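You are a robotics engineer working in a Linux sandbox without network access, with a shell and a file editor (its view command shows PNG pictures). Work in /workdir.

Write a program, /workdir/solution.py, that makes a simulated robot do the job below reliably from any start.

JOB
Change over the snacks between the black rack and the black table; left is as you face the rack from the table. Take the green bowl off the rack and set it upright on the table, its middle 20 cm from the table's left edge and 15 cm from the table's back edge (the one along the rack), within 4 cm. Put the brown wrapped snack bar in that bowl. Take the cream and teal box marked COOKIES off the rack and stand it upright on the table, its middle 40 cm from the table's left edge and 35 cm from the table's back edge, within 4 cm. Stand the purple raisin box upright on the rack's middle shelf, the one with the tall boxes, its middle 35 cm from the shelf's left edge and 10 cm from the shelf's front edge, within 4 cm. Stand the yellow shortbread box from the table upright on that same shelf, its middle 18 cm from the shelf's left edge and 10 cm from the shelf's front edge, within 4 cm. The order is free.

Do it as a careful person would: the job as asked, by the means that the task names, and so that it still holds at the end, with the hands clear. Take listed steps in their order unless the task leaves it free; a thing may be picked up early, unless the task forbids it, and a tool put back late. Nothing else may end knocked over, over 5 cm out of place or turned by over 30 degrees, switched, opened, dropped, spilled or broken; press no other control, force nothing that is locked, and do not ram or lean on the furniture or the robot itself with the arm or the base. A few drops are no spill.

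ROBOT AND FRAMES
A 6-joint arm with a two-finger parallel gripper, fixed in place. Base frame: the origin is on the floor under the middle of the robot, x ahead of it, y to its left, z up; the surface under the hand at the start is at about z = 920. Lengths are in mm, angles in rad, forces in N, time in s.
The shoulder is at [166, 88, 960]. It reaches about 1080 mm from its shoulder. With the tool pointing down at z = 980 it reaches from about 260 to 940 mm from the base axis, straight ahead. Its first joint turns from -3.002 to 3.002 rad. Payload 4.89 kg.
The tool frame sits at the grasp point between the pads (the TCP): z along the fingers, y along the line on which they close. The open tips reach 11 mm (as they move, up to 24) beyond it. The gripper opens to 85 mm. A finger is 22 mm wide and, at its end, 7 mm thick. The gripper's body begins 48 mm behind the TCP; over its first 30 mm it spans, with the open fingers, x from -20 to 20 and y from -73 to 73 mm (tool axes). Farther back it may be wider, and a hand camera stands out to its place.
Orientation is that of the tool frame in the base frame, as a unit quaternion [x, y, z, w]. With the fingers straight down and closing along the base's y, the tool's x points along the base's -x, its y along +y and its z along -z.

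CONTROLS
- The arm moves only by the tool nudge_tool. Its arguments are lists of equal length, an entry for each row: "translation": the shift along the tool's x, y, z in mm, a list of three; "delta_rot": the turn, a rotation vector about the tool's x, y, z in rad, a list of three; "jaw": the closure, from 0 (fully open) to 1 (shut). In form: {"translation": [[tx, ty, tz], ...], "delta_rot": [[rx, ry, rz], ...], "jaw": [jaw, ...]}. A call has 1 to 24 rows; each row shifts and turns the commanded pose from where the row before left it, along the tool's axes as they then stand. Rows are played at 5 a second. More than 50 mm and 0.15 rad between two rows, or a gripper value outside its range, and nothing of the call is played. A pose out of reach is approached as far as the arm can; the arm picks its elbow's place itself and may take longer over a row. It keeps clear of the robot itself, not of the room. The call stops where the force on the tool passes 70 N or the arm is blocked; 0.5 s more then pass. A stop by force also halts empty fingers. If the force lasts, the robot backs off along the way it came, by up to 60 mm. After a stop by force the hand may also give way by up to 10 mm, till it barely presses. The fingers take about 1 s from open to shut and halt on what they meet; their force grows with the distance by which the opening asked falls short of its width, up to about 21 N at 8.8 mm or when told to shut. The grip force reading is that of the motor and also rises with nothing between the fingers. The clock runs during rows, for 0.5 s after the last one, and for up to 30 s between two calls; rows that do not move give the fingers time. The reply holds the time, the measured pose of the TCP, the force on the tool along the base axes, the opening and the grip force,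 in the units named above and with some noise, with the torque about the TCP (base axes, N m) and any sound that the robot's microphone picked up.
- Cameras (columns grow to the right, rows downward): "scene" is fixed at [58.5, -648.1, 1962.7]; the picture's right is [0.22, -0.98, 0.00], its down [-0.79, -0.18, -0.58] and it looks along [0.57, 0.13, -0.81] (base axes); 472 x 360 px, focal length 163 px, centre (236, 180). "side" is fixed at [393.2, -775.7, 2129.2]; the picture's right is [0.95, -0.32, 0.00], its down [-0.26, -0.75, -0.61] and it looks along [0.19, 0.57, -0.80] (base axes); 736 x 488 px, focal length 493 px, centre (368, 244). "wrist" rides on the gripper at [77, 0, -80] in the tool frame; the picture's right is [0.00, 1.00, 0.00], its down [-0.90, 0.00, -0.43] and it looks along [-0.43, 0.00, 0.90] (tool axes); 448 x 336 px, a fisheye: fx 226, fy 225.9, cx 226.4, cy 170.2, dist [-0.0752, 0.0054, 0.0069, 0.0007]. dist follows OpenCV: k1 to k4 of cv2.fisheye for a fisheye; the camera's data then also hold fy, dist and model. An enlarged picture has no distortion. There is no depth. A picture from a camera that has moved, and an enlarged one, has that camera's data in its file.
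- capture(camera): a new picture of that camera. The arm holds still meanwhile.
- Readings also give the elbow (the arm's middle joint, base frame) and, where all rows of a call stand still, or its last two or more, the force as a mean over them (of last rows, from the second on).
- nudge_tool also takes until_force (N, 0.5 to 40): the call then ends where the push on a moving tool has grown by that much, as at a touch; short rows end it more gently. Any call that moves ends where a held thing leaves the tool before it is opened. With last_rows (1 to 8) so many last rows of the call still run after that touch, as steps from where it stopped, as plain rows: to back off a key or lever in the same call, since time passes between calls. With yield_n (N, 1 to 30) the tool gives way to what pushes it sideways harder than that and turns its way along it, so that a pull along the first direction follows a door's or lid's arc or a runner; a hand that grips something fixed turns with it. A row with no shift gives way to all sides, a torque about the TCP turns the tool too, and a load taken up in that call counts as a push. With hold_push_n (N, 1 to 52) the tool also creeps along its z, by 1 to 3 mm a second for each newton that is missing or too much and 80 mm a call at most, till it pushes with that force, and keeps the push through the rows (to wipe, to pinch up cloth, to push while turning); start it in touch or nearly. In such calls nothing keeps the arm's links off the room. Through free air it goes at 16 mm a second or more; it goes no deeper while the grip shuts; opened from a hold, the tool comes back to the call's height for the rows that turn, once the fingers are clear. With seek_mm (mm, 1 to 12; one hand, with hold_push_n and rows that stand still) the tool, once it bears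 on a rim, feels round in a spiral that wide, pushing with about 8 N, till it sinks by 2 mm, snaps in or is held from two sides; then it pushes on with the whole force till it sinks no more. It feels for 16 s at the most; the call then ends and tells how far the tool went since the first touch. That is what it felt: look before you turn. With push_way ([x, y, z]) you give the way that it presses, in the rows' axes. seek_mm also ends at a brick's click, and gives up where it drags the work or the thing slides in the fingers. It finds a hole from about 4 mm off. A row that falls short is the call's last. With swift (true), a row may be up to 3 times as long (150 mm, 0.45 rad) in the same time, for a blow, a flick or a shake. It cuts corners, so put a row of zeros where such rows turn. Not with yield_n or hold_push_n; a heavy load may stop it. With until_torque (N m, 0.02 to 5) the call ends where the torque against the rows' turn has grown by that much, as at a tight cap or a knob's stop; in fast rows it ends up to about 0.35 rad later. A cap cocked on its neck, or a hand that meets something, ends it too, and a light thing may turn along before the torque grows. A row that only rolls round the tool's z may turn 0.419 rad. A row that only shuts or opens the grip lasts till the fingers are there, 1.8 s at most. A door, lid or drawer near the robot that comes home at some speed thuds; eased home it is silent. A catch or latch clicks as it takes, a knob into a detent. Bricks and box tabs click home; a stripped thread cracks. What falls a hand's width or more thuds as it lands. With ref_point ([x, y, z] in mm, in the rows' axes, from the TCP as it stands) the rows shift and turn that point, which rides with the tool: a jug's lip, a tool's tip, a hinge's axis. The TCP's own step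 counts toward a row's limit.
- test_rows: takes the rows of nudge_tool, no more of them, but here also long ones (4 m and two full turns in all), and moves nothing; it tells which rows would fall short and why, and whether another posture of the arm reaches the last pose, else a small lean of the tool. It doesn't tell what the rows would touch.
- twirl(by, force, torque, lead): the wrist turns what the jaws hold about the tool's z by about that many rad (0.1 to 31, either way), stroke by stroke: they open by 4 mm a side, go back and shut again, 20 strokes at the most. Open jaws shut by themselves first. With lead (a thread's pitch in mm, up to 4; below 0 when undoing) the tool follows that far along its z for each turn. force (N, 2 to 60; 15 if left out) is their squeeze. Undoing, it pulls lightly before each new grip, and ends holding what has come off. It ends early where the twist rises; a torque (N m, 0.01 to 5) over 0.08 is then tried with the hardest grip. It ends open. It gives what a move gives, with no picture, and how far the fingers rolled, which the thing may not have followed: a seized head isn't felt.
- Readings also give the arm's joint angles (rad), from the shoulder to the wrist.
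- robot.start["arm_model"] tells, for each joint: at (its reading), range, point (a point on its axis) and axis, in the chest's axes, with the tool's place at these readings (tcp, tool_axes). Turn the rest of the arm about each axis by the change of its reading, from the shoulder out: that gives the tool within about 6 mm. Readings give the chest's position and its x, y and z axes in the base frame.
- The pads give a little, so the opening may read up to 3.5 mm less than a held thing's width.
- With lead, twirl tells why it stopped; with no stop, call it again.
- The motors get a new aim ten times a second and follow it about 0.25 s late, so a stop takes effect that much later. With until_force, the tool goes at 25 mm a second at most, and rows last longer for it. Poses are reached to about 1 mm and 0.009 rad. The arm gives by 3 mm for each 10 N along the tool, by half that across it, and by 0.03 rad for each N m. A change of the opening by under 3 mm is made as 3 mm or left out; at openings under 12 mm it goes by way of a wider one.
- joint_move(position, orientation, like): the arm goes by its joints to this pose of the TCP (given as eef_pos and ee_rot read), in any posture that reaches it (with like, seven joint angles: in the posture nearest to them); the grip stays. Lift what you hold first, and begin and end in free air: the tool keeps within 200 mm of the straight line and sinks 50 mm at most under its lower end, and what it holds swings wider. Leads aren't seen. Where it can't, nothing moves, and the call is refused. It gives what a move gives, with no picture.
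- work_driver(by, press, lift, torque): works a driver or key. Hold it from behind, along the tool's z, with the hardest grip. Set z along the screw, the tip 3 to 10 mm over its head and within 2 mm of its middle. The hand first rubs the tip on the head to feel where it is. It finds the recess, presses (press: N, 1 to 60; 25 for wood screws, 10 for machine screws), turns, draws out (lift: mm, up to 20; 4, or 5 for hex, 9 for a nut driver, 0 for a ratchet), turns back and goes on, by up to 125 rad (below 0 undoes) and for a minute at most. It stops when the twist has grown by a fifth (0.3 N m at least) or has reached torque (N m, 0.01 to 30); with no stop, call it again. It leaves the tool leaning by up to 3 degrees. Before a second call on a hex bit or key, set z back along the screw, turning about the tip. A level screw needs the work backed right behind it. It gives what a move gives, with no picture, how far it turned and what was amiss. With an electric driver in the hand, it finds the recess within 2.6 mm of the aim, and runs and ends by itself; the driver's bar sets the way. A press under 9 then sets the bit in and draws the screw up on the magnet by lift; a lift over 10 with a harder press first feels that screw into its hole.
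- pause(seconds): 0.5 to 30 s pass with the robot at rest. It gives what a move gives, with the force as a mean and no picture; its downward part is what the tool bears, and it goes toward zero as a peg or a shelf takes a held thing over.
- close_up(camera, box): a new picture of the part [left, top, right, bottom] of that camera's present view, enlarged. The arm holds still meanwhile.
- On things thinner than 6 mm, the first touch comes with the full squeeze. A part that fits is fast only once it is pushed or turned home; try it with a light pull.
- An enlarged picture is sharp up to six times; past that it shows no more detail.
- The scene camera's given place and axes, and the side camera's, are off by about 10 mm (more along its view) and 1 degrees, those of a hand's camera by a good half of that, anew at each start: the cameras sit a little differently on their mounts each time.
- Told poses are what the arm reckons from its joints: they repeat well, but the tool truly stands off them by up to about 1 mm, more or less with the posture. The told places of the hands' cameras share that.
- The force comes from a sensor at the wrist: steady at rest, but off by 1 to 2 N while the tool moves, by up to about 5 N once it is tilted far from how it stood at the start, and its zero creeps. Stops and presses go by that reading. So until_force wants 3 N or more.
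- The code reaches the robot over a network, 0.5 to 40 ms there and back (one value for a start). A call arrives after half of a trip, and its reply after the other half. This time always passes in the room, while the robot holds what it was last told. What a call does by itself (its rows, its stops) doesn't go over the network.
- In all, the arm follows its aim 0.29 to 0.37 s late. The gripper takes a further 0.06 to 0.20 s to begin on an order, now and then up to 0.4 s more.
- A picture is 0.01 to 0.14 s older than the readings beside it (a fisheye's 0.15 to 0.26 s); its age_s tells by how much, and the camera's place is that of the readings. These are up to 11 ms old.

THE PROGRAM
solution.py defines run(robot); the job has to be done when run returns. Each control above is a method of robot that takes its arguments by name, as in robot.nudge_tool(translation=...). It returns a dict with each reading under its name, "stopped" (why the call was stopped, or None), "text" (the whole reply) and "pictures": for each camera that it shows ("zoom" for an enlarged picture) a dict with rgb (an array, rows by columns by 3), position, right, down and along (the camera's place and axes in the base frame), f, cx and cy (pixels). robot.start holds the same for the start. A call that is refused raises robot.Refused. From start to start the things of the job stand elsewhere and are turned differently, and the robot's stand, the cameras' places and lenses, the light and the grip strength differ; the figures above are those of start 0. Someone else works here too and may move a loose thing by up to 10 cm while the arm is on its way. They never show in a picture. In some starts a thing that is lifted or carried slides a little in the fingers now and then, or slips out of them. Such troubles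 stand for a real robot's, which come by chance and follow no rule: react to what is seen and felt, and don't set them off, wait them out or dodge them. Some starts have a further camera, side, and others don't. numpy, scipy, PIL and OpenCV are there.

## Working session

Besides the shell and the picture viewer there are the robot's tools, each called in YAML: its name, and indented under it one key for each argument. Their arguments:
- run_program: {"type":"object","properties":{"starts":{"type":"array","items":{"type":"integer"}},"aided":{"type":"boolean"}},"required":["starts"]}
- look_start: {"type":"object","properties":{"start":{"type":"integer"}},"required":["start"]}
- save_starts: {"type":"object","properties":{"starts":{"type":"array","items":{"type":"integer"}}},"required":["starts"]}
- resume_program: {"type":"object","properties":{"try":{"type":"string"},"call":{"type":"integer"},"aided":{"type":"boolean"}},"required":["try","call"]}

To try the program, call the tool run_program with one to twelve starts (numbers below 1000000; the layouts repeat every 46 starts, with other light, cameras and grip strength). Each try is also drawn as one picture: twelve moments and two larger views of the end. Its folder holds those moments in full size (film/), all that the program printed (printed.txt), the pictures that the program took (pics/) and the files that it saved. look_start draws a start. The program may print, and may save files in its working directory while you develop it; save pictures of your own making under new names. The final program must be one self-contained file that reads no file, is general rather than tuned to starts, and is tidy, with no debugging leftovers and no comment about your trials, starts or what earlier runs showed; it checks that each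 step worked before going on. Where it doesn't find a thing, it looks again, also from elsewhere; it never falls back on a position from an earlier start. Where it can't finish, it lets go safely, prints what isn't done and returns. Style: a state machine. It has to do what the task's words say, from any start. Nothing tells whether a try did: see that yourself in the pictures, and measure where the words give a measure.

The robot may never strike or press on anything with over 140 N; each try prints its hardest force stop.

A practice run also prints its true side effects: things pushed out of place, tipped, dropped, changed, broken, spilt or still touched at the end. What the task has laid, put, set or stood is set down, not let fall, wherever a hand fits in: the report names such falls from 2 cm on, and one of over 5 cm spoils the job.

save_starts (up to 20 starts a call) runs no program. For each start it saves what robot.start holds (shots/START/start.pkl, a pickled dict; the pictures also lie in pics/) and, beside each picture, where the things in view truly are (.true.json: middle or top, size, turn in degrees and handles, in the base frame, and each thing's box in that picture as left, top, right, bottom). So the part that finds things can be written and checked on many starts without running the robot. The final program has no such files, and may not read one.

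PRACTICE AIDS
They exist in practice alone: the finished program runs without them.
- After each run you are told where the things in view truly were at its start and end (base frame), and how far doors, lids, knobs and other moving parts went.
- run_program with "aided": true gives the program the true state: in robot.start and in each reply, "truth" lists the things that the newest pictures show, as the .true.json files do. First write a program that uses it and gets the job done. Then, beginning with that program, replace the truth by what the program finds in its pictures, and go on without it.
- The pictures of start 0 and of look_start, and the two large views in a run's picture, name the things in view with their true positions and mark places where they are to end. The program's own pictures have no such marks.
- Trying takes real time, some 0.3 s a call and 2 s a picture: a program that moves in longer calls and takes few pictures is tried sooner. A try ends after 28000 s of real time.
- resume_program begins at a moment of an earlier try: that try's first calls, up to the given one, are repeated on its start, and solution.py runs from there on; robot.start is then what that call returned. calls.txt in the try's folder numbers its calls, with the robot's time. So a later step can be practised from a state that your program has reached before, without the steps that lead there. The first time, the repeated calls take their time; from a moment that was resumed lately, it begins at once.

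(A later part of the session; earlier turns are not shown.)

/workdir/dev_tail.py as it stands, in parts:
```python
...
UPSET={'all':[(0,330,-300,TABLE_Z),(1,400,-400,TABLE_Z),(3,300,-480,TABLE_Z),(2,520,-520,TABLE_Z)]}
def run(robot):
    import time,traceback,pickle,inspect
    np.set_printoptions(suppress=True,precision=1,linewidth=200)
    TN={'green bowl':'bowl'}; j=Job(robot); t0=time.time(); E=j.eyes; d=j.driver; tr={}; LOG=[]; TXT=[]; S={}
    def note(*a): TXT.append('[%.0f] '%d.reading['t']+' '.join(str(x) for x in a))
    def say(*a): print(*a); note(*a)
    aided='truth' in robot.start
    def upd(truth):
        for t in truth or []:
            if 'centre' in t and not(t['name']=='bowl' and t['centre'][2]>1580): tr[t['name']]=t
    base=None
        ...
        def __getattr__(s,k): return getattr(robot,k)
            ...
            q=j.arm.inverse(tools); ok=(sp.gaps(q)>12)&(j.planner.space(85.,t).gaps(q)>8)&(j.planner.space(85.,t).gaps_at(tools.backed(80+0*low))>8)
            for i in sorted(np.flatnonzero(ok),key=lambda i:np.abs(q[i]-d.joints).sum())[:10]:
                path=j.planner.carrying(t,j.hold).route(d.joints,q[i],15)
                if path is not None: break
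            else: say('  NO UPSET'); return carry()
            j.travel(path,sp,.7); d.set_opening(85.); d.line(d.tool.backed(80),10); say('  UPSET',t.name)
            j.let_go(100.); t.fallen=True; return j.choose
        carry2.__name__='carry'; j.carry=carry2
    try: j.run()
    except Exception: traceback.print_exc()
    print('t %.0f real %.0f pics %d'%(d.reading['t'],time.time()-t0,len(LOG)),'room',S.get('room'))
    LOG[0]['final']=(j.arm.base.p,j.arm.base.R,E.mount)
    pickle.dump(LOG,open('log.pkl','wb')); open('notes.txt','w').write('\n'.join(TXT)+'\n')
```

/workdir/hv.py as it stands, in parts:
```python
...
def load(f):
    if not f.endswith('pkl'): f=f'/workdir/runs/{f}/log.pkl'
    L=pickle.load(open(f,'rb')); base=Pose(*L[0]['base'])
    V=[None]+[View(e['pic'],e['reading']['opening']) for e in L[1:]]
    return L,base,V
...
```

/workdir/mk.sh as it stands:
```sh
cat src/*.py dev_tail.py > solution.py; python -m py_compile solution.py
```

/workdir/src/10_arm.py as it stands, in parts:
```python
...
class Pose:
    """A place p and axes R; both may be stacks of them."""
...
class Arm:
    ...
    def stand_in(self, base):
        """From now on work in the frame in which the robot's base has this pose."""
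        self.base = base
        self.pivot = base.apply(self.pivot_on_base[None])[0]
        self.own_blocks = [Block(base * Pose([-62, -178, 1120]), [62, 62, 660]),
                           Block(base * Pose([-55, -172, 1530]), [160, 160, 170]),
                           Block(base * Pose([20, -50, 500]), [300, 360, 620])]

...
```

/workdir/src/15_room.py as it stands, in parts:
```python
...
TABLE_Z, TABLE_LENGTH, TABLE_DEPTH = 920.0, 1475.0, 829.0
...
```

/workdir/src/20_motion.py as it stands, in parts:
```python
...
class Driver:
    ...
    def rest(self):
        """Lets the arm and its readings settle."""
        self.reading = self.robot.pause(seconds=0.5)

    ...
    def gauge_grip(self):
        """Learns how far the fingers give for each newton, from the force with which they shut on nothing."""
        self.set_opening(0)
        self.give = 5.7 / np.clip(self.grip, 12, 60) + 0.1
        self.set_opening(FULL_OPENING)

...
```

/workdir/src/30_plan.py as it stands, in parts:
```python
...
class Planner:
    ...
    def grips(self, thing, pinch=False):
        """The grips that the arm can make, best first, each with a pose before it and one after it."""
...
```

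```bash
cd /workdir && sed -i "s/^UPSET=.*/UPSET={'all':[(0,330,-300,TABLE_Z),(2,520,-520,TABLE_Z)]}/" dev_tail.py && sh mk.sh && echo ok
```

```text
ok
```

run_program:
  starts: [6,12,34]
  aided: true

```text
start 6: the program ran to its end; ended at 829 s after 349 calls; force stops 0; side effects: none; picture: runs/061_start6/film.png
truly, at the start (base frame, mm): bowl middle [963.0, 114.0, 1290.0], turned -79.0 degrees; black table top [815.0, -694.0, 920.0], turned -45.0 degrees; cookie box middle [1001.0, -144.0, 1327.0], turned 19.0 degrees; raisin box middle [501.0, -254.0, 987.0], turned -9.0 degrees; rack's box shelf top [1083.0, 118.0, 1265.0], turned -45.0 degrees; shortbread box middle [828.0, -415.0, 957.0], turned 58.0 degrees; snack bar middle [771.0, -174.0, 931.0], turned 55.0 degrees
truly, at the end (base frame, mm): bowl middle [620.0, -122.0, 945.0], turned 22.0 degrees; black table top [815.0, -694.0, 920.0], turned -45.0 degrees; cookie box middle [620.0, -406.0, 982.0], turned 45.0 degrees; raisin box middle [867.0, 21.0, 1332.0], turned -124.0 degrees; rack's box shelf top [1083.0, 118.0, 1265.0], turned -45.0 degrees; shortbread box middle [751.0, 151.0, 1302.0], turned 55.0 degrees; snack bar middle [611.0, -122.0, 959.0], turned 0.0 degrees; mug middle [896.0, -90.0, 1614.0], turned -98.0 degrees; bowl middle [1018.0, -197.0, 1602.0], turned -45.0 degrees
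truly, parts that move: left table drawer slides from 0 (shut) to 330 (open) mm: 0 at the start, 0 to 0 on the way, 0 at the end
  NO UPSET
  UPSET shortbread box
  way_up 31 shortbread box 2 1.0 tilt 90
  DRAG shortbread box [ 481.9 -564.5  942.5] [[482.0, -564.0, 942.0], [482.0, -564.0, 942.0], [370.0, -811.0, 942.0]] 0.0 [ 0.  0. -1.]
  way_up 34 shortbread box 2 1.0 tilt 90
  search 40 shortbread box 2 merit 2.41 [ 358. -599.  995.] yaw 121 tilt 90 err [-0.8 -0.1 51. ]
  way_up 40 shortbread box 2 0.0 tilt 90
  way_up 41 shortbread box 3 1.0 tilt 90
  follow 42 shortbread box same err [-0.8 -0.1 51. ]
   inhand 51 lift raisi dc 0 [0. 0. 0.] tilt 0 err [-18.  -0.  -4.] true tilt 0
   inhand 52 carry raisi dc 0 [0. 0. 0.] tilt 4 err [-22.  -0.  -2.] true tilt 8
   inhand 53 carry raisi dc 35 [28.  1.  6.] tilt 6 err [-2.  2.  1.] true tilt 6
The raisin box has shifted in the fingers.
  PLAY carry stopped in row 13: the held thing left the tool; the command [ 240.3 -117.  1028.9] aim [ 196.4 -147.4 1031.9] 
carry: the snack bar has left the fingers
All done.
t 829 real 683 pics 79 room [ 4.6  0.9 -0.1]

start 12: the program ran to its end; ended at 864 s after 382 calls; force stops 0; side effects: none; picture: runs/061_start12/film.png
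truly, at the start (base frame, mm): bowl middle [879.0, 18.0, 1290.0], turned -93.0 degrees; black table top [744.0, -765.0, 920.0], turned -45.0 degrees; cookie box middle [948.0, -208.0, 1327.0], turned -112.0 degrees; raisin box middle [433.0, -386.0, 987.0], turned -94.0 degrees; shortbread box middle [681.0, -571.0, 957.0], turned -100.0 degrees; snack bar middle [879.0, -412.0, 931.0], turned -21.0 degrees
truly, at the end (base frame, mm): bowl middle [547.0, -198.0, 945.0], turned 1.0 degrees; black table top [744.0, -765.0, 920.0], turned -45.0 degrees; cookie box middle [548.0, -483.0, 982.0], turned -145.0 degrees; raisin box middle [803.0, -41.0, 1332.0], turned 25.0 degrees; rack's box shelf top [1012.0, 47.0, 1265.0], turned -45.0 degrees; shortbread box middle [683.0, 78.0, 1302.0], turned 45.0 degrees; snack bar middle [538.0, -193.0, 958.0], turned -30.0 degrees; mug middle [825.0, -161.0, 1614.0], turned -98.0 degrees; bowl middle [947.0, -268.0, 1602.0], turned -45.0 degrees
truly, parts that move: left table drawer slides from 0 (shut) to 330 (open) mm: 0 at the start, 0 to 0 on the way, 0 at the end
  NO UPSET
   inhand 24 carry cooki dc 29 [-9. -0.  3.] tilt 11 err [-0. -0. -0.] true tilt 11
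The cookie box has shifted in the fingers.
  rolled [ 4. 16. 26.] left [-1.  1. 12.] [-0.4  0.6 -0.6] None
   inhand 34 carry raisi dc 73 [57. -1. 12.] tilt 14 err [ 0. -1.  0.] true tilt 11
The raisin box has shifted in the fingers.
  PLAY lift stopped in row 9: the held thing left the tool; the commande [ 577.4  -71.1 1002.5] aim [ 577.4  -71.4 1002.1] 
lift: the snack bar has left the fingers
  PLAY lift stopped in row 9: the held thing left the tool; the commande [ 575.9  -69.9 1002.6] aim [ 575.9  -70.2 1002.2] 
lift: the snack bar has left the fingers
  UPSET shortbread box
  way_up 73 shortbread box 2 0.0 tilt 0
  way_up 74 shortbread box 3 1.0 tilt 0
All done.
t 864 real 682 pics 87 room [1.1 1.6 0.1]

start 34: the program ran to its end; ended at 657 s after 279 calls; force stops 0; side effects: none; picture: runs/061_start34/film.png
truly, at the start (base frame, mm): bowl middle [862.0, 38.0, 1290.0], turned 105.0 degrees; black table top [780.0, -729.0, 920.0], turned -45.0 degrees; cookie box middle [966.0, -179.0, 1327.0], turned 19.0 degrees; raisin box middle [441.0, -316.0, 987.0], turned -60.0 degrees; rack's box shelf top [1048.0, 83.0, 1265.0], turned -45.0 degrees; shortbread box middle [757.0, -473.0, 957.0], turned 45.0 degrees; snack bar middle [737.0, -220.0, 931.0], turned 29.0 degrees
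truly, at the end (base frame, mm): bowl middle [585.0, -159.0, 945.0], turned -152.0 degrees; black table top [780.0, -729.0, 920.0], turned -45.0 degrees; cookie box middle [585.0, -442.0, 982.0], turned 35.0 degrees; raisin box middle [838.0, -4.0, 1332.0], turned 16.0 degrees; rack's box shelf top [1048.0, 83.0, 1265.0], turned -45.0 degrees; shortbread box middle [719.0, 118.0, 1302.0], turned 74.0 degrees; snack bar middle [576.0, -159.0, 959.0], turned 0.0 degrees; mug middle [861.0, -126.0, 1614.0], turned -98.0 degrees; bowl middle [982.0, -232.0, 1602.0], turned -45.0 degrees
truly, parts that move: left table drawer slides from 0 (shut) to 330 (open) mm: 0 at the start, 0 to 0 on the way, 0 at the end
  NO UPSET
  UPSET shortbread box
  way_up 31 shortbread box 2 1.0 tilt 90
  DRAG shortbread box [ 485.8 -580.2  942.5] [[486.0, -580.0, 942.0], [486.0, -580.0, 942.0], [310.0, -811.0, 942.0]] 0.0 [ 0.  0. -1.]
  way_up 34 shortbread box 2 1.0 tilt 90
All done.
t 658 real 518 pics 63 room [ 3.5 -0.1  0.1]
```

```bash
cd /workdir && ls runs/059_start1021 && cat runs/059_start1021/printed.txt | head -20 && cut -c1-150 runs/059_start1021/calls.txt | sed -n 1,100p | awk 'NR>25' | head -60; cat src/40_eyes.py
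```

```text
calls.txt
film
film.png
log.pkl
notes.txt
pics
printed.txt
solution.py
  TEXT carry ['heard: thud']
  PLAY carry stopped in row 9: the held thing left the tool; the commande [ 264.5 -124.9 1366.4] aim [ 270.  -166.6 1232. ] 
carry: the green bowl has left the fingers
   inhand 22 carry cooki dc 21 [-9.  0.  8.] tilt 5
The cookie box has shifted in the fingers.
  misses 25 green bowl None
  follow 30 green bowl None err None
The green bowl is not where it was.
   inhand 40 carry short dc 19 [-1. -1. 13.] tilt 4
The shortbread box has shifted in the fingers.
  follow 48 raisin box [ -5. -30.   0.] err None
The raisin box is not where it was.
  follow 55 green bowl None err None
The green bowl is not where it was.
  follow 62 raisin box [ -5. -30.   0.] err None
The raisin box is not where it was.
  follow 69 raisin box [ -5. -28.   0.] err None
   inhand 70 lift raisi dc 27 [20. -1. 17.] tilt 1
The raisin box has shifted in the fingers.
  PLAY carry stopped in row 8: the held thing left the tool; the commande [ 208.8 -387.8 1144.4] aim [ 170.5 -391.7 1285. ] 
26 56.2 s capture
27 62.0 s nudge_tool
28 63.0 s pause
29 63.0 s capture
30 68.0 s nudge_tool
31 69.1 s pause
32 69.1 s capture
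33 71.5 s nudge_tool
34 72.5 s pause
35 72.5 s capture
36 88.5 s nudge_tool
37 92.7 s nudge_tool
38 93.8 s pause
39 93.8 s capture
40 99.3 s nudge_tool
41 104.5 s nudge_tool
42 105.5 s pause
43 105.6 s capture
44 111.7 s nudge_tool
45 116.1 s nudge_tool
46 120.5 s nudge_tool
47 121.5 s pause
48 121.5 s capture
49 124.8 s nudge_tool
50 126.6 s nudge_tool
51 129.2 s nudge_tool
52 131.9 s nudge_tool
53 134.3 s nudge_tool
54 138.6 s nudge_tool
55 140.6 s nudge_tool
56 144.0 s nudge_tool
57 145.0 s pause
58 145.0 s capture
59 149.0 s nudge_tool
60 152.6 s nudge_tool
61 153.6 s pause
62 153.6 s capture
63 160.5 s nudge_tool
64 161.5 s pause
65 161.6 s capture
66 166.1 s nudge_tool
67 167.1 s pause
68 167.2 s capture
69 174.7 s nudge_tool
70 178.9 s nudge_tool
71 180.0 s pause
72 180.0 s capture
73 184.9 s nudge_tool
74 185.9 s pause
75 185.9 s capture
76 192.3 s nudge_tool
77 196.9 s nudge_tool
78 201.5 s nudge_tool
79 202.5 s pause
80 202.6 s capture
81 206.4 s nudge_tool
82 208.4 s nudge_tool
83 210.0 s nudge_tool
84 211.9 s nudge_tool
85 212.9 s pause


# ----------------------------------------------------------------------------
# Pictures
# ----------------------------------------------------------------------------
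def pick(image, pixels):
    """Samples an image between its pixels."""
    flat = np.clip(pixels.reshape(-1, 2), -9, 9999).astype(np.float32)
    count = len(flat)
    flat = np.pad(flat, ((0, 1024 - count % 1024), (0, 0))).reshape(-1, 1024, 2)
    values = cv2.remap(image, flat, None, cv2.INTER_LINEAR, borderMode=cv2.BORDER_REPLICATE)
    return values.reshape(-1, *image.shape[2:])[:count].reshape(*pixels.shape[:-1], *image.shape[2:])


class View:
    """A picture with its camera. One from the hand knows which of its pixels show the hand itself."""

    def __init__(self, picture, opening=None):
        self.rgb = np.ascontiguousarray(picture["rgb"])
        self.told = Pose(picture["position"], np.stack([picture["right"], picture["down"], picture["along"]], 1))
        self.camera = self.told
        self.focal, self.centre = vec(picture["f"], picture.get("fy", picture["f"])), vec(picture["cx"], picture["cy"])
        self.angles = np.linspace(0, 1.45, 600)
        if picture.get("model") == "fisheye":
            self.radii = self.angles * np.polyval([*picture["dist"][::-1], 1], self.angles ** 2)
        else:
            self.radii = np.tan(self.angles)
        self.free = np.zeros(self.rgb.shape[:2], np.float32)
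        self.free[3:-3, 3:-3] = 1
        if opening is not None:
            self._mask_hand(opening)

    def _mask_hand(self, opening):
        rows, columns = np.indices(self.free.shape)
        rays = self.rays(np.stack([columns, rows], -1))
        balls = hand_balls(opening)
        for (*centre, _), radius in zip(balls, balls[:, 3] + 3):
            centre = (centre - CAMERA_ON_HAND.p) @ CAMERA_ON_HAND.R
            if centre[2] > radius:
                self.free[rays @ centre > np.sqrt(centre @ centre - radius ** 2)] = 0
        self.free[3:] = np.minimum.accumulate(self.free[3:], axis=0)
        self.free[np.hypot(columns - self.centre[0], rows - self.centre[1]) > 0.96 * self.focal[0]] = 0

    def project(self, points):
        local = (points - self.camera.p) @ self.camera.R
        off_axis = np.hypot(local[..., 0], local[..., 1]) + 1e-9
        radius = np.interp(np.arctan2(off_axis, local[..., 2]), self.angles, self.radii, right=99)
        return local[..., :2] * (radius / off_axis)[..., None] * self.focal + self.centre

    def rays(self, pixels):
        """The directions of pixels in the camera's own frame."""
        offset = (pixels - self.centre) / self.focal
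        angle = np.interp(np.linalg.norm(offset, axis=-1), self.radii, self.angles)[..., None]
        return np.concatenate([unit(offset) * np.sin(angle), np.cos(angle)], -1)

    def shows(self, points, blocks=()):
        """True for points that are in the picture and hidden neither by the hand nor by a block."""
        shown = pick(self.free, self.project(points)) > 0.99
        for block in blocks:
            shown[shown] = ~block.crosses(self.camera.p, points[shown])
        return shown

    @cached_property
    def tones(self):
        """The logarithm of the colours: shade and colour cast only shift it."""
        return np.log(cv2.GaussianBlur(self.rgb.astype(np.float32), (0, 0), 0.7) + 10)

    @cached_property
    def burnt(self):
        """For each colour of each pixel, whether it is too bright for the camera."""
        return np.clip((self.tones - np.float32(np.log(240))) * 12, 0, 1)

    @cached_property
    def greenness(self):
        """How much greener each pixel is than the greyest parts of the picture."""
        green = cv2.GaussianBlur(self.tones @ np.float32([-0.35, 1, -0.65]), (0, 0), 1)
        return green - np.float32(np.percentile(green[self.free > 0], 12))

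    @cached_property
    def features(self):
        grey = cv2.cvtColor(self.rgb, cv2.COLOR_RGB2GRAY)
        spots, marks = cv2.SIFT_create(600, contrastThreshold=0.012).detectAndCompute(grey, self.free.astype(np.uint8))
        return self.rays(np.array([spot.pt for spot in spots]).reshape(-1, 2)), marks


MOUNT_LIMITS = vec(24, 24, 24, 8, 8, 8)


def mount_error(values):
    """A shift, and a turn given by how far it moves a point 200 mm away."""
    return Pose(values[:3], rotation(values[3:6] / 200))


def calibrate(views, start):
    """How the hand camera sits off its told place, from features that several views have in common."""
    pairs = []
    for i, j in combinations(range(len(views)), 2):
        (rays_a, marks_a), (rays_b, marks_b) = views[i].features, views[j].features
        if min(len(rays_a), len(rays_b)) > 1 and np.linalg.norm(views[i].told.p - views[j].told.p) > 40:
            for best, second in cv2.BFMatcher().knnMatch(marks_a, marks_b, 2):
                if best.distance < 0.78 * second.distance:
                    pairs.append((i, j, *rays_a[best.queryIdx], *rays_b[best.trainIdx]))
    if len(pairs) < 30:
        return start
    pairs = np.array(pairs)
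    told = Pose([view.told.p for view in views], [view.told.R for view in views])
    first, second = pairs[:, :2].T.astype(int)

    def misses(values):
        cameras = told * mount_error(values)
        a, b = ((cameras.R[k] @ rays[..., None])[..., 0] for k, rays in ((first, pairs[:, 2:5]), (second, pairs[:, 5:])))
        baseline = unit(cameras.p[second] - cameras.p[first])
        across_a, across_b = np.cross(baseline, a), np.cross(baseline, b)
        off_plane = (across_a * b).sum(1) / np.sqrt((across_a ** 2 + across_b ** 2).sum(1) + 1e-3)
        return np.concatenate([views[0].focal[0] * off_plane, np.tile(values / 25, 3)])

    def solved(values, scales):
        for scale in scales:
            result = least_squares(misses, values, bounds=(-MOUNT_LIMITS, MOUNT_LIMITS), loss="cauchy", f_scale=scale)
            values = result.x
        return result

    results = solved(np.zeros(6), (3, 1, 0.4)), solved(np.zeros(6), (0.8, 0.4)), solved(0.99 * start, (0.4,))
    return min(results, key=lambda result: result.cost).x


def find_table(views):
    """The base's rough pose in the room: the table is a grey oblong amid the green of floor and walls."""
    cell, count = 12.0, 360
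    x, y = grid(*[(np.arange(count) - count / 2) * cell] * 2)
    plane = np.stack([x, y, 0 * x + TABLE_Z], 1).reshape(count, count, 3)
    plans = []
    for view in views:
        shown = view.shows(plane) & (np.linalg.norm(plane - view.camera.p, axis=-1) < 4 * (view.camera.p[2] - TABLE_Z))
        green = np.clip(pick(view.greenness, view.project(plane)), 0, 0.13)
        plans.append(np.where(shown, green, np.nan).astype(np.float32))
    long, deep = round(TABLE_LENGTH / cell), round(TABLE_DEPTH / cell)
    left, back = (count // 2 + a.astype(int) for a in grid(np.arange(8, 55), np.arange(0, deep)))
    right, front = left + long, back - deep
    found = []
    for yaw in rad(np.arange(0, 360, 2.0)):
        turn = cv2.getRotationMatrix2D((count / 2, count / 2), np.degrees(yaw), 1)
        turned = np.array([cv2.warpAffine(plan, turn, plan.shape, borderValue=np.nan) for plan in plans])
        rise_x, rise_y = (np.nansum(np.roll(turned, -2, axis) - np.roll(turned, 2, axis), 0) for axis in (1, 2))
        ends, sides = np.cumsum(rise_x, 1), np.cumsum(rise_y, 0)
        floor = np.nansum(np.maximum(turned - 0.06, 0), 0).cumsum(0).cumsum(1)
        score = (ends[right, back] - ends[right, front] - ends[left, back] + ends[left, front]
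                 + sides[right, back] - sides[left, back] - sides[right, front] + sides[left, front]
                 - 0.12 * (floor[right, back] - floor[left, back] - floor[right, front] + floor[left, front]))
        i = np.argmax(score)
        found.append((score[i], yaw, count / 2 - left[i], count / 2 - back[i]))
    _, yaw, x, y = max(found)
    return Pose(vec(x, y, 0) * cell, about_z(yaw))
```

```bash
cd /workdir && cat src/46_sight.py src/44_find.py; cat runs/059_start1021/notes.txt | head -24; sed -n 54,64p runs/059_start1021/calls.txt
```

```text
class Eyes:
    """Keeps the hand camera's views, and reads the furniture and the things from them."""
    TABLE_TOP = Shape(np.stack(grid((0, TABLE_LENGTH), (-TABLE_DEPTH, 0), (TABLE_Z - 1, TABLE_Z)), 1), 14)
    VIEWS_TO_TUNE = 16
    LEAST_MERIT, SURE_MERIT = 1.1, 1.38

    def __init__(self, driver, things):
        self.driver, self.arm, self.things = driver, driver.arm, things
        pictures = driver.reading["pictures"]
        self.overview, self.first_views = View(pictures["scene"]), [View(pictures["wrist"], driver.opening)]
        self.last_views, self.mount, self.cast, self.tuned_with = [], np.zeros(6), None, 0

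    def capture(self, opening=None):
        self.driver.rest()
        view = View(self.driver.robot.capture(camera="wrist")["pictures"]["wrist"], opening)
        view.camera = self.arm.base * view.told * mount_error(self.mount)
        return view

    def snap(self):
        """A view of the room, which is kept."""
        view = self.capture(self.driver.opening)
        self.last_views = self.last_views[-3:] + [view]
        if len(self.first_views) < self.VIEWS_TO_TUNE:
            self.first_views.append(view)
        return view

    def stand_in(self, base):
        self.arm.stand_in(base)
        for view in self.first_views + self.last_views:
            view.camera = base * view.told * mount_error(self.mount)

    def find_room(self):
        """Finds the table with no knowledge of where it is; tells whether that worked."""
        self.stand_in(Pose(np.zeros(3)))
        self.stand_in(find_table([self.overview] + self.first_views))
        return self.fit_table() > 0.68

    def fit_table(self):
        """Puts the table's edges on those in the pictures; tells how well they fit."""
        fits = [settle(self.TABLE_TOP, Pose(np.zeros(3)), self.first_views, [SHELF] + RACK[1:] + STOCK[3:],
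                       level_moves(700), vec(300, -400, TABLE_Z), spans, lambda view: 1 - np.clip(view.greenness * 10, 0, 1))
                for spans in ((50, 18, 7, 3), (16, 6, 3))]
        error, fit, _ = max(fits, key=lambda fit: fit[1])
        self.stand_in(error.inverse() * self.arm.base)
        return fit

    def tune(self):
        """Works out the camera's mount, the table's place and the colour cast; tells whether all agree."""
        self.mount, self.tuned_with = calibrate(self.first_views, self.mount), len(self.first_views)
        self.stand_in(self.arm.base)
        tones = np.concatenate([top_tones(view, TABLE_Z) for view in self.first_views])
        self.cast = np.median(tones - tones[:, 1:2], 0)
        return self.fit_table() > 0.76

    def neighbours(self, thing):
        """The blocks of the other standing things whose places are known."""
        return [other.block() for other in self.things
                if other is not thing and other.pose is not None and not other.doubt and not isinstance(other, Bar)]

    def search(self, thing, views, places):
        """The pose over the places that suits the thing best, or None; and whether that is beyond doubt."""
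        if self.tuned_with < len(self.first_views):
            self.tune()
        finder, neighbours = Finder(thing, self.cast), self.neighbours(thing)
        best, merit = None, self.LEAST_MERIT
        for attitude in thing.attitudes:
            poses = finder.guesses(places, attitude, views, SCREENS + neighbours)
            if thing.pose is not None and abs(thing.pose.R[2] @ attitude[2]) > 0.8:
                poses.append(thing.resting(thing.pose))
            for pose in poses:
                pose, worth = finder.refine(pose, views, SCREENS + neighbours)
                if worth > merit and least_gap(pose.apply(finder.inside)[None], 0, neighbours + STOCK)[0] > -4:
                    best, merit = pose, worth
            if merit > self.SURE_MERIT and best.tilt < 0.2 and not thing.fallen:
                break
        return best, merit > self.SURE_MERIT

    def follow(self, thing, view, held=()):
        """The thing's pose if a close view bears it out, else one near it that fits the view, else None."""
        finder, blocks = Finder(thing, self.cast), SCREENS + self.neighbours(thing) + list(held)
        own = max(finder.fit_edges(thing.pose, [view], blocks, (5, 2), blind)[1] + 0.22 * blind for blind in (False, True))
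        places = places_near(thing.pose.p, 115)
        shifted = Pose(places + UP * (thing.pose.p[2] - thing.top), np.tile(thing.pose.R, (len(places), 1, 1)))
        rivals = unlike_best(shifted, finder.silhouette(shifted, [view], thing.top, blocks)[0])
        rivals = [finder.fit_edges(pose, [view], blocks) for pose in rivals]
        rivals = [(pose, fit) for pose, fit, count in rivals if count > 20 and thing.strayed(pose) > 16]
        rival, fit = max(rivals + [(None, 0.95)], key=lambda rival: rival[1])
        return thing.pose if own > max(0.85, fit - 0.18) else rival

    def in_hand(self, box, gripped, hold):
        """The hold on a box that may have slid and swung down between the pads: given are the first and the last known."""
        view, tool, likeness = self.capture(), self.driver.tool, Finder(box, self.cast).likeness(TABLE_Z)
        shape, palm = Shape(box.corners() * [1, 1 - 3 / box.width, 1], 7), Block(tool * Pose([0, 0, -100]), [60, 150, 100])
        pose, moves = tool * gripped, np.kron(np.diag([1, 1 / 110]), tool.R.T)
        axis = tool.R[:, 1] * np.sign(np.cross(pose.p - tool.p, tool.R[:, 1])[2])
        guesses = [(Pose(tool.p - UP * drop, rotation(axis * swing)) * pose.shifted(-tool.p), 14, 0.0)
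                   for swing, drop in zip(*grid(rad(np.arange(0, 66, 13)), [0, 18, 36, 54]))]
        best, merit = hold, 0.6
        for guess, first_span, bonus in [(tool * hold, 4, 0.05)] + guesses:
            for span in (first_span, first_span / 2, 3):
                for free, reach in (([0, 2, 4], span), ([1, 3, 5], 2)):
                    guess, fit, count = settle(shape, guess, [view], [palm], moves[free], tool.p, [reach], likeness)
            worth = fit + bonus - 0.0015 * np.linalg.norm((guess * gripped.inverse()).p - tool.p)
            if (worth > merit and count > 15 and -0.2 < rotvec(guess.R @ pose.R.T) @ axis < 1.3
                    and box.block(guess).distance(tool.backed(-8).p) < 12):
                best, merit = tool.inverse() * guess, worth
        return best if np.linalg.norm(best.apply(box.corners()) - hold.apply(box.corners()), axis=1).max() > 17 else hold

    def way_up(self, box, views):
        """By its print, 1 if a box is the right way up in its pose, -1 if it is upside down, 0 if the views don't tell."""
        z, x = np.meshgrid(np.linspace(0.44, -0.44, 50), np.linspace(-0.45, 0.45, 60), indexing="ij")
        matches = [(0.0, 0.0)]
        for view in views:
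            side = np.sign((view.camera.p - box.pose.p) @ box.pose.R[:, 1])
            face = box.pose.apply(np.stack([-side * x, side / 2 + 0 * x, z], -1) * box.size)
            sight = view.camera.p - face.mean((0, 1))
            if (side * box.pose.R[:, 1] @ sight / (sight @ sight) > 1 / 1300
                    and view.shows(face, SCREENS + self.neighbours(box)).mean() > 0.9):
                seen = cv2.resize(pick(view.tones, view.project(face)).min(-1), (12, 10), interpolation=cv2.INTER_AREA)
                matches.append([max(np.corrcoef(seen.ravel()[::way], face.ravel())[0, 1] for face in box.prints)
                                for way in (1, -1)])
        upright, upside_down = np.max(matches, 0)
        return np.sign(upright - upside_down) * (max(upright, upside_down) > 0.6 and abs(upright - upside_down) > 0.15)

    def misses(self, thing, views):
        """Whether views that were taken for something else show that the thing has gone from its place."""
        views = [view for view in views if np.linalg.norm(view.camera.p - thing.pose.p) < 600]
        blocks = SCREENS + self.neighbours(thing)
        _, fit, count = Finder(thing, self.cast).fit_edges(thing.pose, views, blocks, (12, 4), colour_blind=True)
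        return count > 70 and fit < 0.58

    def finds_in(self, bowl, bar, views):
        """Whether the bowl shows the bar's colours within."""
        inside = bowl.pose.apply(bowl.rings(24, [(10, 25), (24, 25), (38, 28)]))
        return Finder(bar, self.cast).coverage(lambda view: inside, views, bowl.top, SCREENS)[0][0] > 0.15


# ----------------------------------------------------------------------------
# Finding the things
# ----------------------------------------------------------------------------
TOPS = {TABLE_Z: ((25, 900), (-TABLE_DEPTH + 25, -15)), SHELF_Z: ((-40, 620), (SHELF_FRONT + 10, 450))}
SCREENS = [SHELF] + RACK[1:2] + RACK[3:]


def places_on(top, spacing):
    x, y = grid(*[np.arange(*limits, spacing) for limits in TOPS[top]])
    return np.stack([x, y, 0 * x + top], 1)


def places_near(point, radius):
    places = places_on(top_under(point), 12)
    return places[np.linalg.norm((places - point)[:, :2], axis=1) < radius]


def top_tones(view, top):
    """The tones of the table's or the shelf's top in a view."""
    places = places_on(top, 18)
    return pick(view.tones, view.project(places[view.shows(places, SCREENS)]))


def unlike_best(poses, score, yaws=None):
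    """The four poses that score best, leaving out those that are much like a better one."""
    found, yaws = [], 0 * score if yaws is None else yaws
    for _ in range(4):
        best = np.argmax(score)
        found.append(poses[best])
        apart = np.linalg.norm(poses.p - poses.p[best], axis=1) + 70 * np.abs(wrap(yaws - yaws[best], np.pi))
        score = np.where(apart < 30, -9, score)
    return found


class Finder:
    """Finds one thing by its colours and its shape."""

    def __init__(self, thing, cast):
        self.thing, self.cast, self.maps = thing, cast, {}
        self.fine, self.rough = Shape(thing.corners(), 7), Shape(thing.corners(), 35)
        self.inside = np.stack(grid(*np.outer(thing.size, [-0.36, -0.12, 0.12, 0.36])), 1)
        self.inside = self.inside[::3] * ([0.75, 0.75, 1] if isinstance(thing, Bowl) else 1)

    def colours(self, view, top):
        """Two maps of a view: where it has the thing's own hues, and where it looks like the thing at all."""
        if (view, top) not in self.maps:
            tones = view.tones - self.cast
            chroma = tones[..., ::2] - tones[..., 1:2]
            white, slack = view.burnt.min(-1), 0.03 + 0.2 * isinstance(self.thing, Box) * view.burnt.max(-1)
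            hued = 0.15 * self.thing.pale * white
            for hue in self.thing.hues:
                along, across = chroma @ unit(hue), chroma @ unit(hue[::-1] * [1, -1])
                strength = np.clip(along / np.linalg.norm(hue) * 3.3 - 0.5, 0, 1)
                hued = np.maximum(hued, strength * np.exp(-(across / (slack + 0.22 * np.abs(along))) ** 2))
            ground = top_tones(view, top)
            level = np.median(ground if len(ground) > 40 else view.tones[view.free > 0])
            pale = np.clip((view.tones.mean(-1) - level - 0.12) / 0.35, 0, 1)
            pale *= np.maximum(np.exp(-(np.linalg.norm(chroma - [0, -0.03], axis=-1) / 0.19) ** 4), white)
            self.maps[view, top] = np.dstack([hued, np.maximum(hued, self.thing.pale * pale)]).astype(np.float32)
        return self.maps[view, top]

    def coverage(self, points, views, top, blocks, wanted=None):
        """The two colour maps, averaged over the last axis of the points where views show them, and how much that is."""
        total, weight = np.zeros((*points(views[0]).shape[:-2], 2)), 0
        for view in views:
            shown = view.shows(points(view), blocks) & (True if wanted is None else wanted(view))
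            values = pick(self.colours(view, top), view.project(points(view)))
            total, weight = total + (values * shown[..., None]).mean(-2), weight + shown.mean(-1)
        return total / (weight[..., None] + 0.05), weight

    def silhouette(self, poses, views, top, blocks):
        """How well poses part the thing's colours from the rest; and the share of its own hues within."""
        inside = poses.apply(self.inside)
        within, weight = self.coverage(lambda view: inside, views, top, blocks)
        edges = {view: self.rough.seen_from(view.camera.p, poses) for view in views}
        rings = {view: e.points + 12 * unit(e.out) for view, e in edges.items()}
        around, _ = self.coverage(rings.get, views, top, blocks, lambda view: edges[view].rim)
        return (within[..., 1] - 0.6 * around[..., 1]) * np.minimum(weight / 0.6, 1), within[..., 0]

    def guesses(self, places, attitude, views, blocks):
        """A few unlike poses over the places that the colours speak for."""
        top, height = places[0, 2], np.abs(attitude[2]) @ self.thing.size
        columns = places[:, None] + np.outer([0.15, 0.4, 0.65, 0.9], UP * height)
        within, weight = self.coverage(lambda view: columns, views, top, blocks)
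        ring = places[:, None] + heading(rad(np.arange(0, 360, 60))) * 0.8 * self.thing.size.max()
        score = within[:, 1] + 0.3 * within[:, 0] - 0.5 * self.coverage(lambda view: ring, views, top, blocks)[0][:, 1]
        places = places[np.argsort(-score * np.minimum(weight, 1))[:220]]
        index, yaw = grid(range(len(places)), [0] if isinstance(self.thing, Bowl) else rad(np.arange(0, 180, 15)))
        poses = Pose(places[index.astype(int)] + UP * height / 2, about_z(yaw) @ attitude)
        score, hued = self.silhouette(poses, views, top, blocks)
        return unlike_best(poses, score + np.minimum(hued, 0.12), yaw)

    def likeness(self, top):
        return lambda view: self.colours(view, top)[..., 1].copy()

    def fit_edges(self, pose, views, blocks, spans=(18, 7, 2.5), colour_blind=False):
        moves = level_moves(self.thing.size[0] / 2)[:2 if isinstance(self.thing, Bowl) else 3]
        likeness = None if colour_blind else self.likeness(top_under(pose.p))
        return settle(self.fine, pose, views, blocks, moves, pose.p, spans, likeness)

    def refine(self, pose, views, blocks):
        """The pose with its edges fitted, and its merit: how well edges and colours agree with it."""
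        pose, fit, count = self.fit_edges(pose, views, blocks)
        score, hued = self.silhouette(pose, views, top_under(pose.p), blocks)
        return pose, (fit + score) * np.interp(count, [0, 60], [0.6, 1]) - 3 * max(0.08 - hued, 0)
[26] tune 5 fit 0.90 mount [0. 0. 0. 0. 0. 0.] roomerr None
[56] tune 8 fit 1.00 mount [ 2.2  2.2 -3.3 -1.5  0.3  1.1] roomerr None
[72] tune 11 fit 1.01 mount [ 2.2  2.2 -3.6 -1.5  0.2  1.1] roomerr None
[72]   search 10 green bowl 3 merit 1.91 [ 254.  122. 1290.] yaw 0 tilt 0 err None
[72]   search 10 cookie box 3 merit 1.92 [ 497.  148. 1327.] yaw 146 tilt 0 err None
[72]   search 10 shortbread box 8 merit 1.99 [ 556. -304.  958.] yaw 94 tilt 0 err None
[72]   search 10 raisin box 8 merit 1.48 [ 230. -411.  988.] yaw 38 tilt 0 err None
[72]   search 10 snack bar 8 merit 2.09 [487. -86. 930.] yaw 162 tilt 0 err None
[106] tune 13 fit 1.01 mount [ 1.8  2.5 -3.1 -1.4  0.3  1.1] roomerr None
[106]   search 12 green bowl 2 merit 1.91 [ 256.  120. 1290.] yaw 0 tilt 0 err None
[106] PLAN green bowl az60 dip62 cam-0.0 cost6 lowFalse to [ 200. -150.  944.]
[122]   follow 13 green bowl same err None
[127]    ask 0.0 4.0 23.7
[127] took 4.0 23.7 give 0.37
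[132]   TEXT carry ['heard: thud']
[132]   PLAY carry stopped in row 9: the held thing left the tool; the commande [ 264.5 -124.9 1366.4] aim [ 270.  -166.6 1232. ] 
[154] tune 16 fit 1.01 mount [ 2.   2.5 -3.  -1.4  0.2  1.1] roomerr None
[154]   search 15 green bowl 2 merit 1.47 [ 309. -292.  944.] yaw 0 tilt 0 err None
[167]   search 17 green bowl 2 merit 1.49 [ 306. -318.  944.] yaw 0 tilt 0 err None
[186]   search 19 cookie box 2 merit 1.54 [ 498.  148. 1327.] yaw 147 tilt 0 err None
[186] PLAN cookie box az-9 dip24 cam-0.9 cost60 lowFalse to [ 400. -350.  982.]
[202]   follow 20 cookie box same err None
[208]    ask 39.3 40.0 2.2
[210]    ask 30.1 33.5 13.8
54 138.6 s nudge_tool
55 140.6 s nudge_tool
56 144.0 s nudge_tool
57 145.0 s pause
58 145.0 s capture
59 149.0 s nudge_tool
60 152.6 s nudge_tool
61 153.6 s pause
62 153.6 s capture
63 160.5 s nudge_tool
64 161.5 s pause
```

```bash
cd /workdir && python - <<'E'
s=open('dev_tail.py').read()
s=s.replace("def run(robot):\n    import time,traceback,pickle,inspect\n","RESUME='/workdir/runs/059_start1021'\ndef run(robot):\n    import time,traceback,pickle,inspect\n    if RESUME:\n        old=pickle.load(open(RESUME+'/log.pkl','rb'))[0]; now=robot.start; real=robot\n        class W:\n            start=old['start']; Refused=real.Refused\n            def __getattr__(s,k): return getattr(real,k)\n        robot=W()\n")
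s=s.replace("    try: j.run()\n","    if RESUME:\n        def again():\n            d.rest(); E.mount=old['final'][2]; E.stand_in(Pose(*old['final'][:2])); d.gauge_grip(); j.room_found=j.bowl.fallen=True; j.bowl.top=TABLE_Z; return j.survey\n        j.find_room=again\n    try: j.run()\n")
import re
s=re.sub(r"(?m)^UPSET=.*","UPSET={}",s)
open('dev_tail.py','w').write(s)
E
sh mk.sh; python - <<'E'
import pickle
L=pickle.load(open('/workdir/runs/059_start1021/log.pkl','rb')); print(L[0].keys(), L[0]['final'])
E
```

```text
dict_keys(['start', 'base', 'final']) (array([-327.52088498, -298.75704484,    0.        ]), array([[ 0.71051683, -0.7036802 ,  0.        ],
       [ 0.7036802 ,  0.71051683,  0.        ],
       [ 0.        ,  0.        ,  1.        ]]), array([ 2.01318949,  2.50743213, -2.98228146, -1.37826939,  0.22661942,
        1.08167145]))
```

resume_program:
  try: "059_start1021"
  call: 57
  aided: false

```text
start 1021: the program ran to its end; ended at 654 s after 230 calls; force stops 0; side effects: green bowl tipped; green bowl was dropped, not set down; bowl was let fall 37 cm into its place; picture: runs/062_start1021/film.png
truly, at the start (base frame, mm): bowl middle [709.0, -116.0, 1290.0], turned -55.0 degrees; black table top [674.0, -835.0, 920.0], turned -45.0 degrees; cookie box middle [901.0, -267.0, 1327.0], turned 102.0 degrees; raisin box middle [314.0, -474.0, 987.0], turned -9.0 degrees; rack's box shelf top [942.0, -23.0, 1265.0], turned -45.0 degrees; shortbread box middle [623.0, -626.0, 957.0], turned -131.0 degrees; snack bar middle [728.0, -425.0, 931.0], turned -62.0 degrees; mug middle [754.0, -232.0, 1614.0], turned -98.0 degrees
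truly, at the end (base frame, mm): bowl middle [438.0, -476.0, 945.0], turned 6.0 degrees; black table top [674.0, -835.0, 920.0], turned -45.0 degrees; cookie box middle [489.0, -564.0, 982.0], turned -155.0 degrees; raisin box middle [732.0, -110.0, 1332.0], turned -175.0 degrees; rack's box shelf top [942.0, -23.0, 1265.0], turned -45.0 degrees; shortbread box middle [612.0, 13.0, 1302.0], turned -105.0 degrees; snack bar middle [728.0, -425.0, 931.0], turned -62.0 degrees; mug middle [754.0, -232.0, 1614.0], turned -98.0 degrees
truly, parts that move: pastry box flap turns from 0 (shut) to 170 (open) degrees: -0 at the start, -0 to -0 on the way, -0 at the end; left table drawer slides from 0 (shut) to 330 (open) mm: 0 at the start, 0 to 0 on the way, 0 at the end
   inhand 34 carry raisi dc 50 [46.  2.  8.] tilt 2
The raisin box has shifted in the fingers.
carry: there is no way to carry the raisin box
carry: there is no way to carry the raisin box
   inhand 37 carry raisi dc 23 [-18.   0. -10.] tilt 5
The raisin box has shifted in the fingers.
  down raisin box dz 27
Not done: green bowl, snack bar
t 654 real 534 pics 58 room None
```

```bash
cd /workdir && cat runs/062_start1021/notes.txt | cut -c1-160 | head -60
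```

```text
[175] tune 4 fit 1.02 mount [ 0.7  5.6 -3.6  0.   0.6  1.1] roomerr None
[189] tune 7 fit 1.04 mount [ 0.7  5.1 -4.3 -0.4  0.6  1.1] roomerr None
[189]   search 6 green bowl 4 merit 1.54 [ 322. -328.  944.] yaw 0 tilt 180 err None
[189]   search 6 cookie box 3 merit 2.06 [ 500.  148. 1327.] yaw 147 tilt 0 err None
[189]   search 6 shortbread box 4 merit 2.02 [ 558. -304.  958.] yaw 94 tilt 0 err None
[189]   search 6 raisin box 4 merit 1.73 [ 230. -414.  988.] yaw 37 tilt 0 err None
[189]   search 6 snack bar 4 merit 2.08 [489. -87. 930.] yaw 163 tilt 0 err None
[210] tune 9 fit 1.05 mount [ 1.5  1.5 -3.1 -1.7  0.4  1.2] roomerr None
[210]   search 8 green bowl 2 merit 1.99 [ 317. -327.  944.] yaw 0 tilt 180 err None
[222] tune 11 fit 1.05 mount [ 1.6  1.  -2.4 -1.7  0.4  1.1] roomerr None
[222]   search 10 cookie box 2 merit 1.52 [ 498.  149. 1327.] yaw 147 tilt 0 err None
[222] PLAN cookie box az-9 dip24 cam-0.9 cost60 lowFalse to [ 413. -363.  982.]
[238]   follow 11 cookie box same err None
[243]    ask 39.3 40.9 4.0
[245]    ask 30.1 33.5 13.5
[245] took 33.5 13.5 give 0.36
[248]    inhand 12 lift cooki dc 0 [0. 0. 0.] tilt 0
[262]    inhand 13 carry cooki dc 0 [0. 0. 0.] tilt 0
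[267]    inhand 14 carry cooki dc 0 [0. 0. 0.] tilt 0
[274] down dz 0.5 [ 2.9 -0.8 -2.7] 33.5 13.2
[297] tune 14 fit 1.05 mount [ 1.8  1.9 -3.1 -1.5  0.3  1.1] roomerr None
[297]   search 16 cookie box 2 merit 2.16 [ 416. -354.  982.] yaw -111 tilt 0 err None
[313] tune 16 fit 1.05 mount [ 1.8  2.1 -2.9 -1.5  0.2  1. ] roomerr None
[313]   search 18 green bowl 2 merit 1.79 [ 317. -327.  944.] yaw 0 tilt 180 err None
[332]   search 20 shortbread box 2 merit 2.13 [ 554. -303.  958.] yaw 94 tilt 0 err None
[332] PLAN shortbread box az78 dip30 cam0.9 cost34 lowFalse to [  99.  139. 1302.]
[340]   follow 21 shortbread box same err None
[346]    ask 47.3 49.3 4.5
[348]    ask 38.1 41.2 12.1
[348] took 41.2 12.1 give 0.36
[351]    inhand 22 lift short dc 0 [0. 0. 0.] tilt 0
[360]    inhand 23 carry short dc 0 [0. 0. 0.] tilt 1
[366]    inhand 24 carry short dc 0 [0. 0. 0.] tilt 0
[371] down dz 0.5 [ 3.  -0.5 -1.4] 41.2 12.3
[396]   search 26 shortbread box 2 merit 2.14 [  96.  141. 1302.] yaw 120 tilt 0 err None
[408]   search 28 green bowl 2 merit 1.79 [ 316. -327.  944.] yaw 0 tilt 180 err None
[424]   search 30 raisin box 2 merit 2.08 [ 226. -413.  988.] yaw 38 tilt 0 err None
[424] PLAN raisin box az-134 dip30 cam-0.9 cost22 lowFalse to [ 269.  139. 1332.]
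[430]   follow 31 raisin box same err None
[437]    ask 38.3 37.2 2.9
[438]    ask 29.1 33.5 15.0
[438] took 33.5 15.0 give 0.36
[442]    inhand 32 lift raisi dc 0 [0. 0. 0.] tilt 0
[458]    inhand 33 carry raisi dc 0 [0. 0. 0.] tilt 0
[463]    inhand 34 carry raisi dc 50 [46.  2.  8.] tilt 2
[467]    inhand 35 lift raisi dc 0 [0. 0. 0.] tilt 2
[475]    inhand 36 lift raisi dc 0 [0. 0. 0.] tilt 2
[484]    inhand 37 carry raisi dc 23 [-18.   0. -10.] tilt 5
[489]    inhand 38 carry raisi dc 0 [0. 0. 0.] tilt 5
[495]    inhand 39 set_down raisi dc 0 [0. 0. 0.] tilt 5
[495] down dz 26.7 [-1.6  0.7 -4.4] 33.2 14.8
[495]   down raisin box dz 27
[518]   search 41 raisin box 2 merit 1.89 [ 272. -508.  988.] yaw 141 tilt 0 err None
[534]   search 43 green bowl 2 merit 1.84 [ 317. -326.  944.] yaw 0 tilt 180 err None
[534] PLAN raisin box az-39 dip24 cam-0.9 cost6 lowFalse to [ 269.  139. 1332.]
[546]   follow 44 raisin box same err None
[552]    ask 38.3 39.1 0.7
[554]    ask 29.1 33.2 15.1
[554] took 33.2 15.1 give 0.36
[557]    inhand 45 lift raisi dc 0 [0. 0. 0.] tilt 0
```

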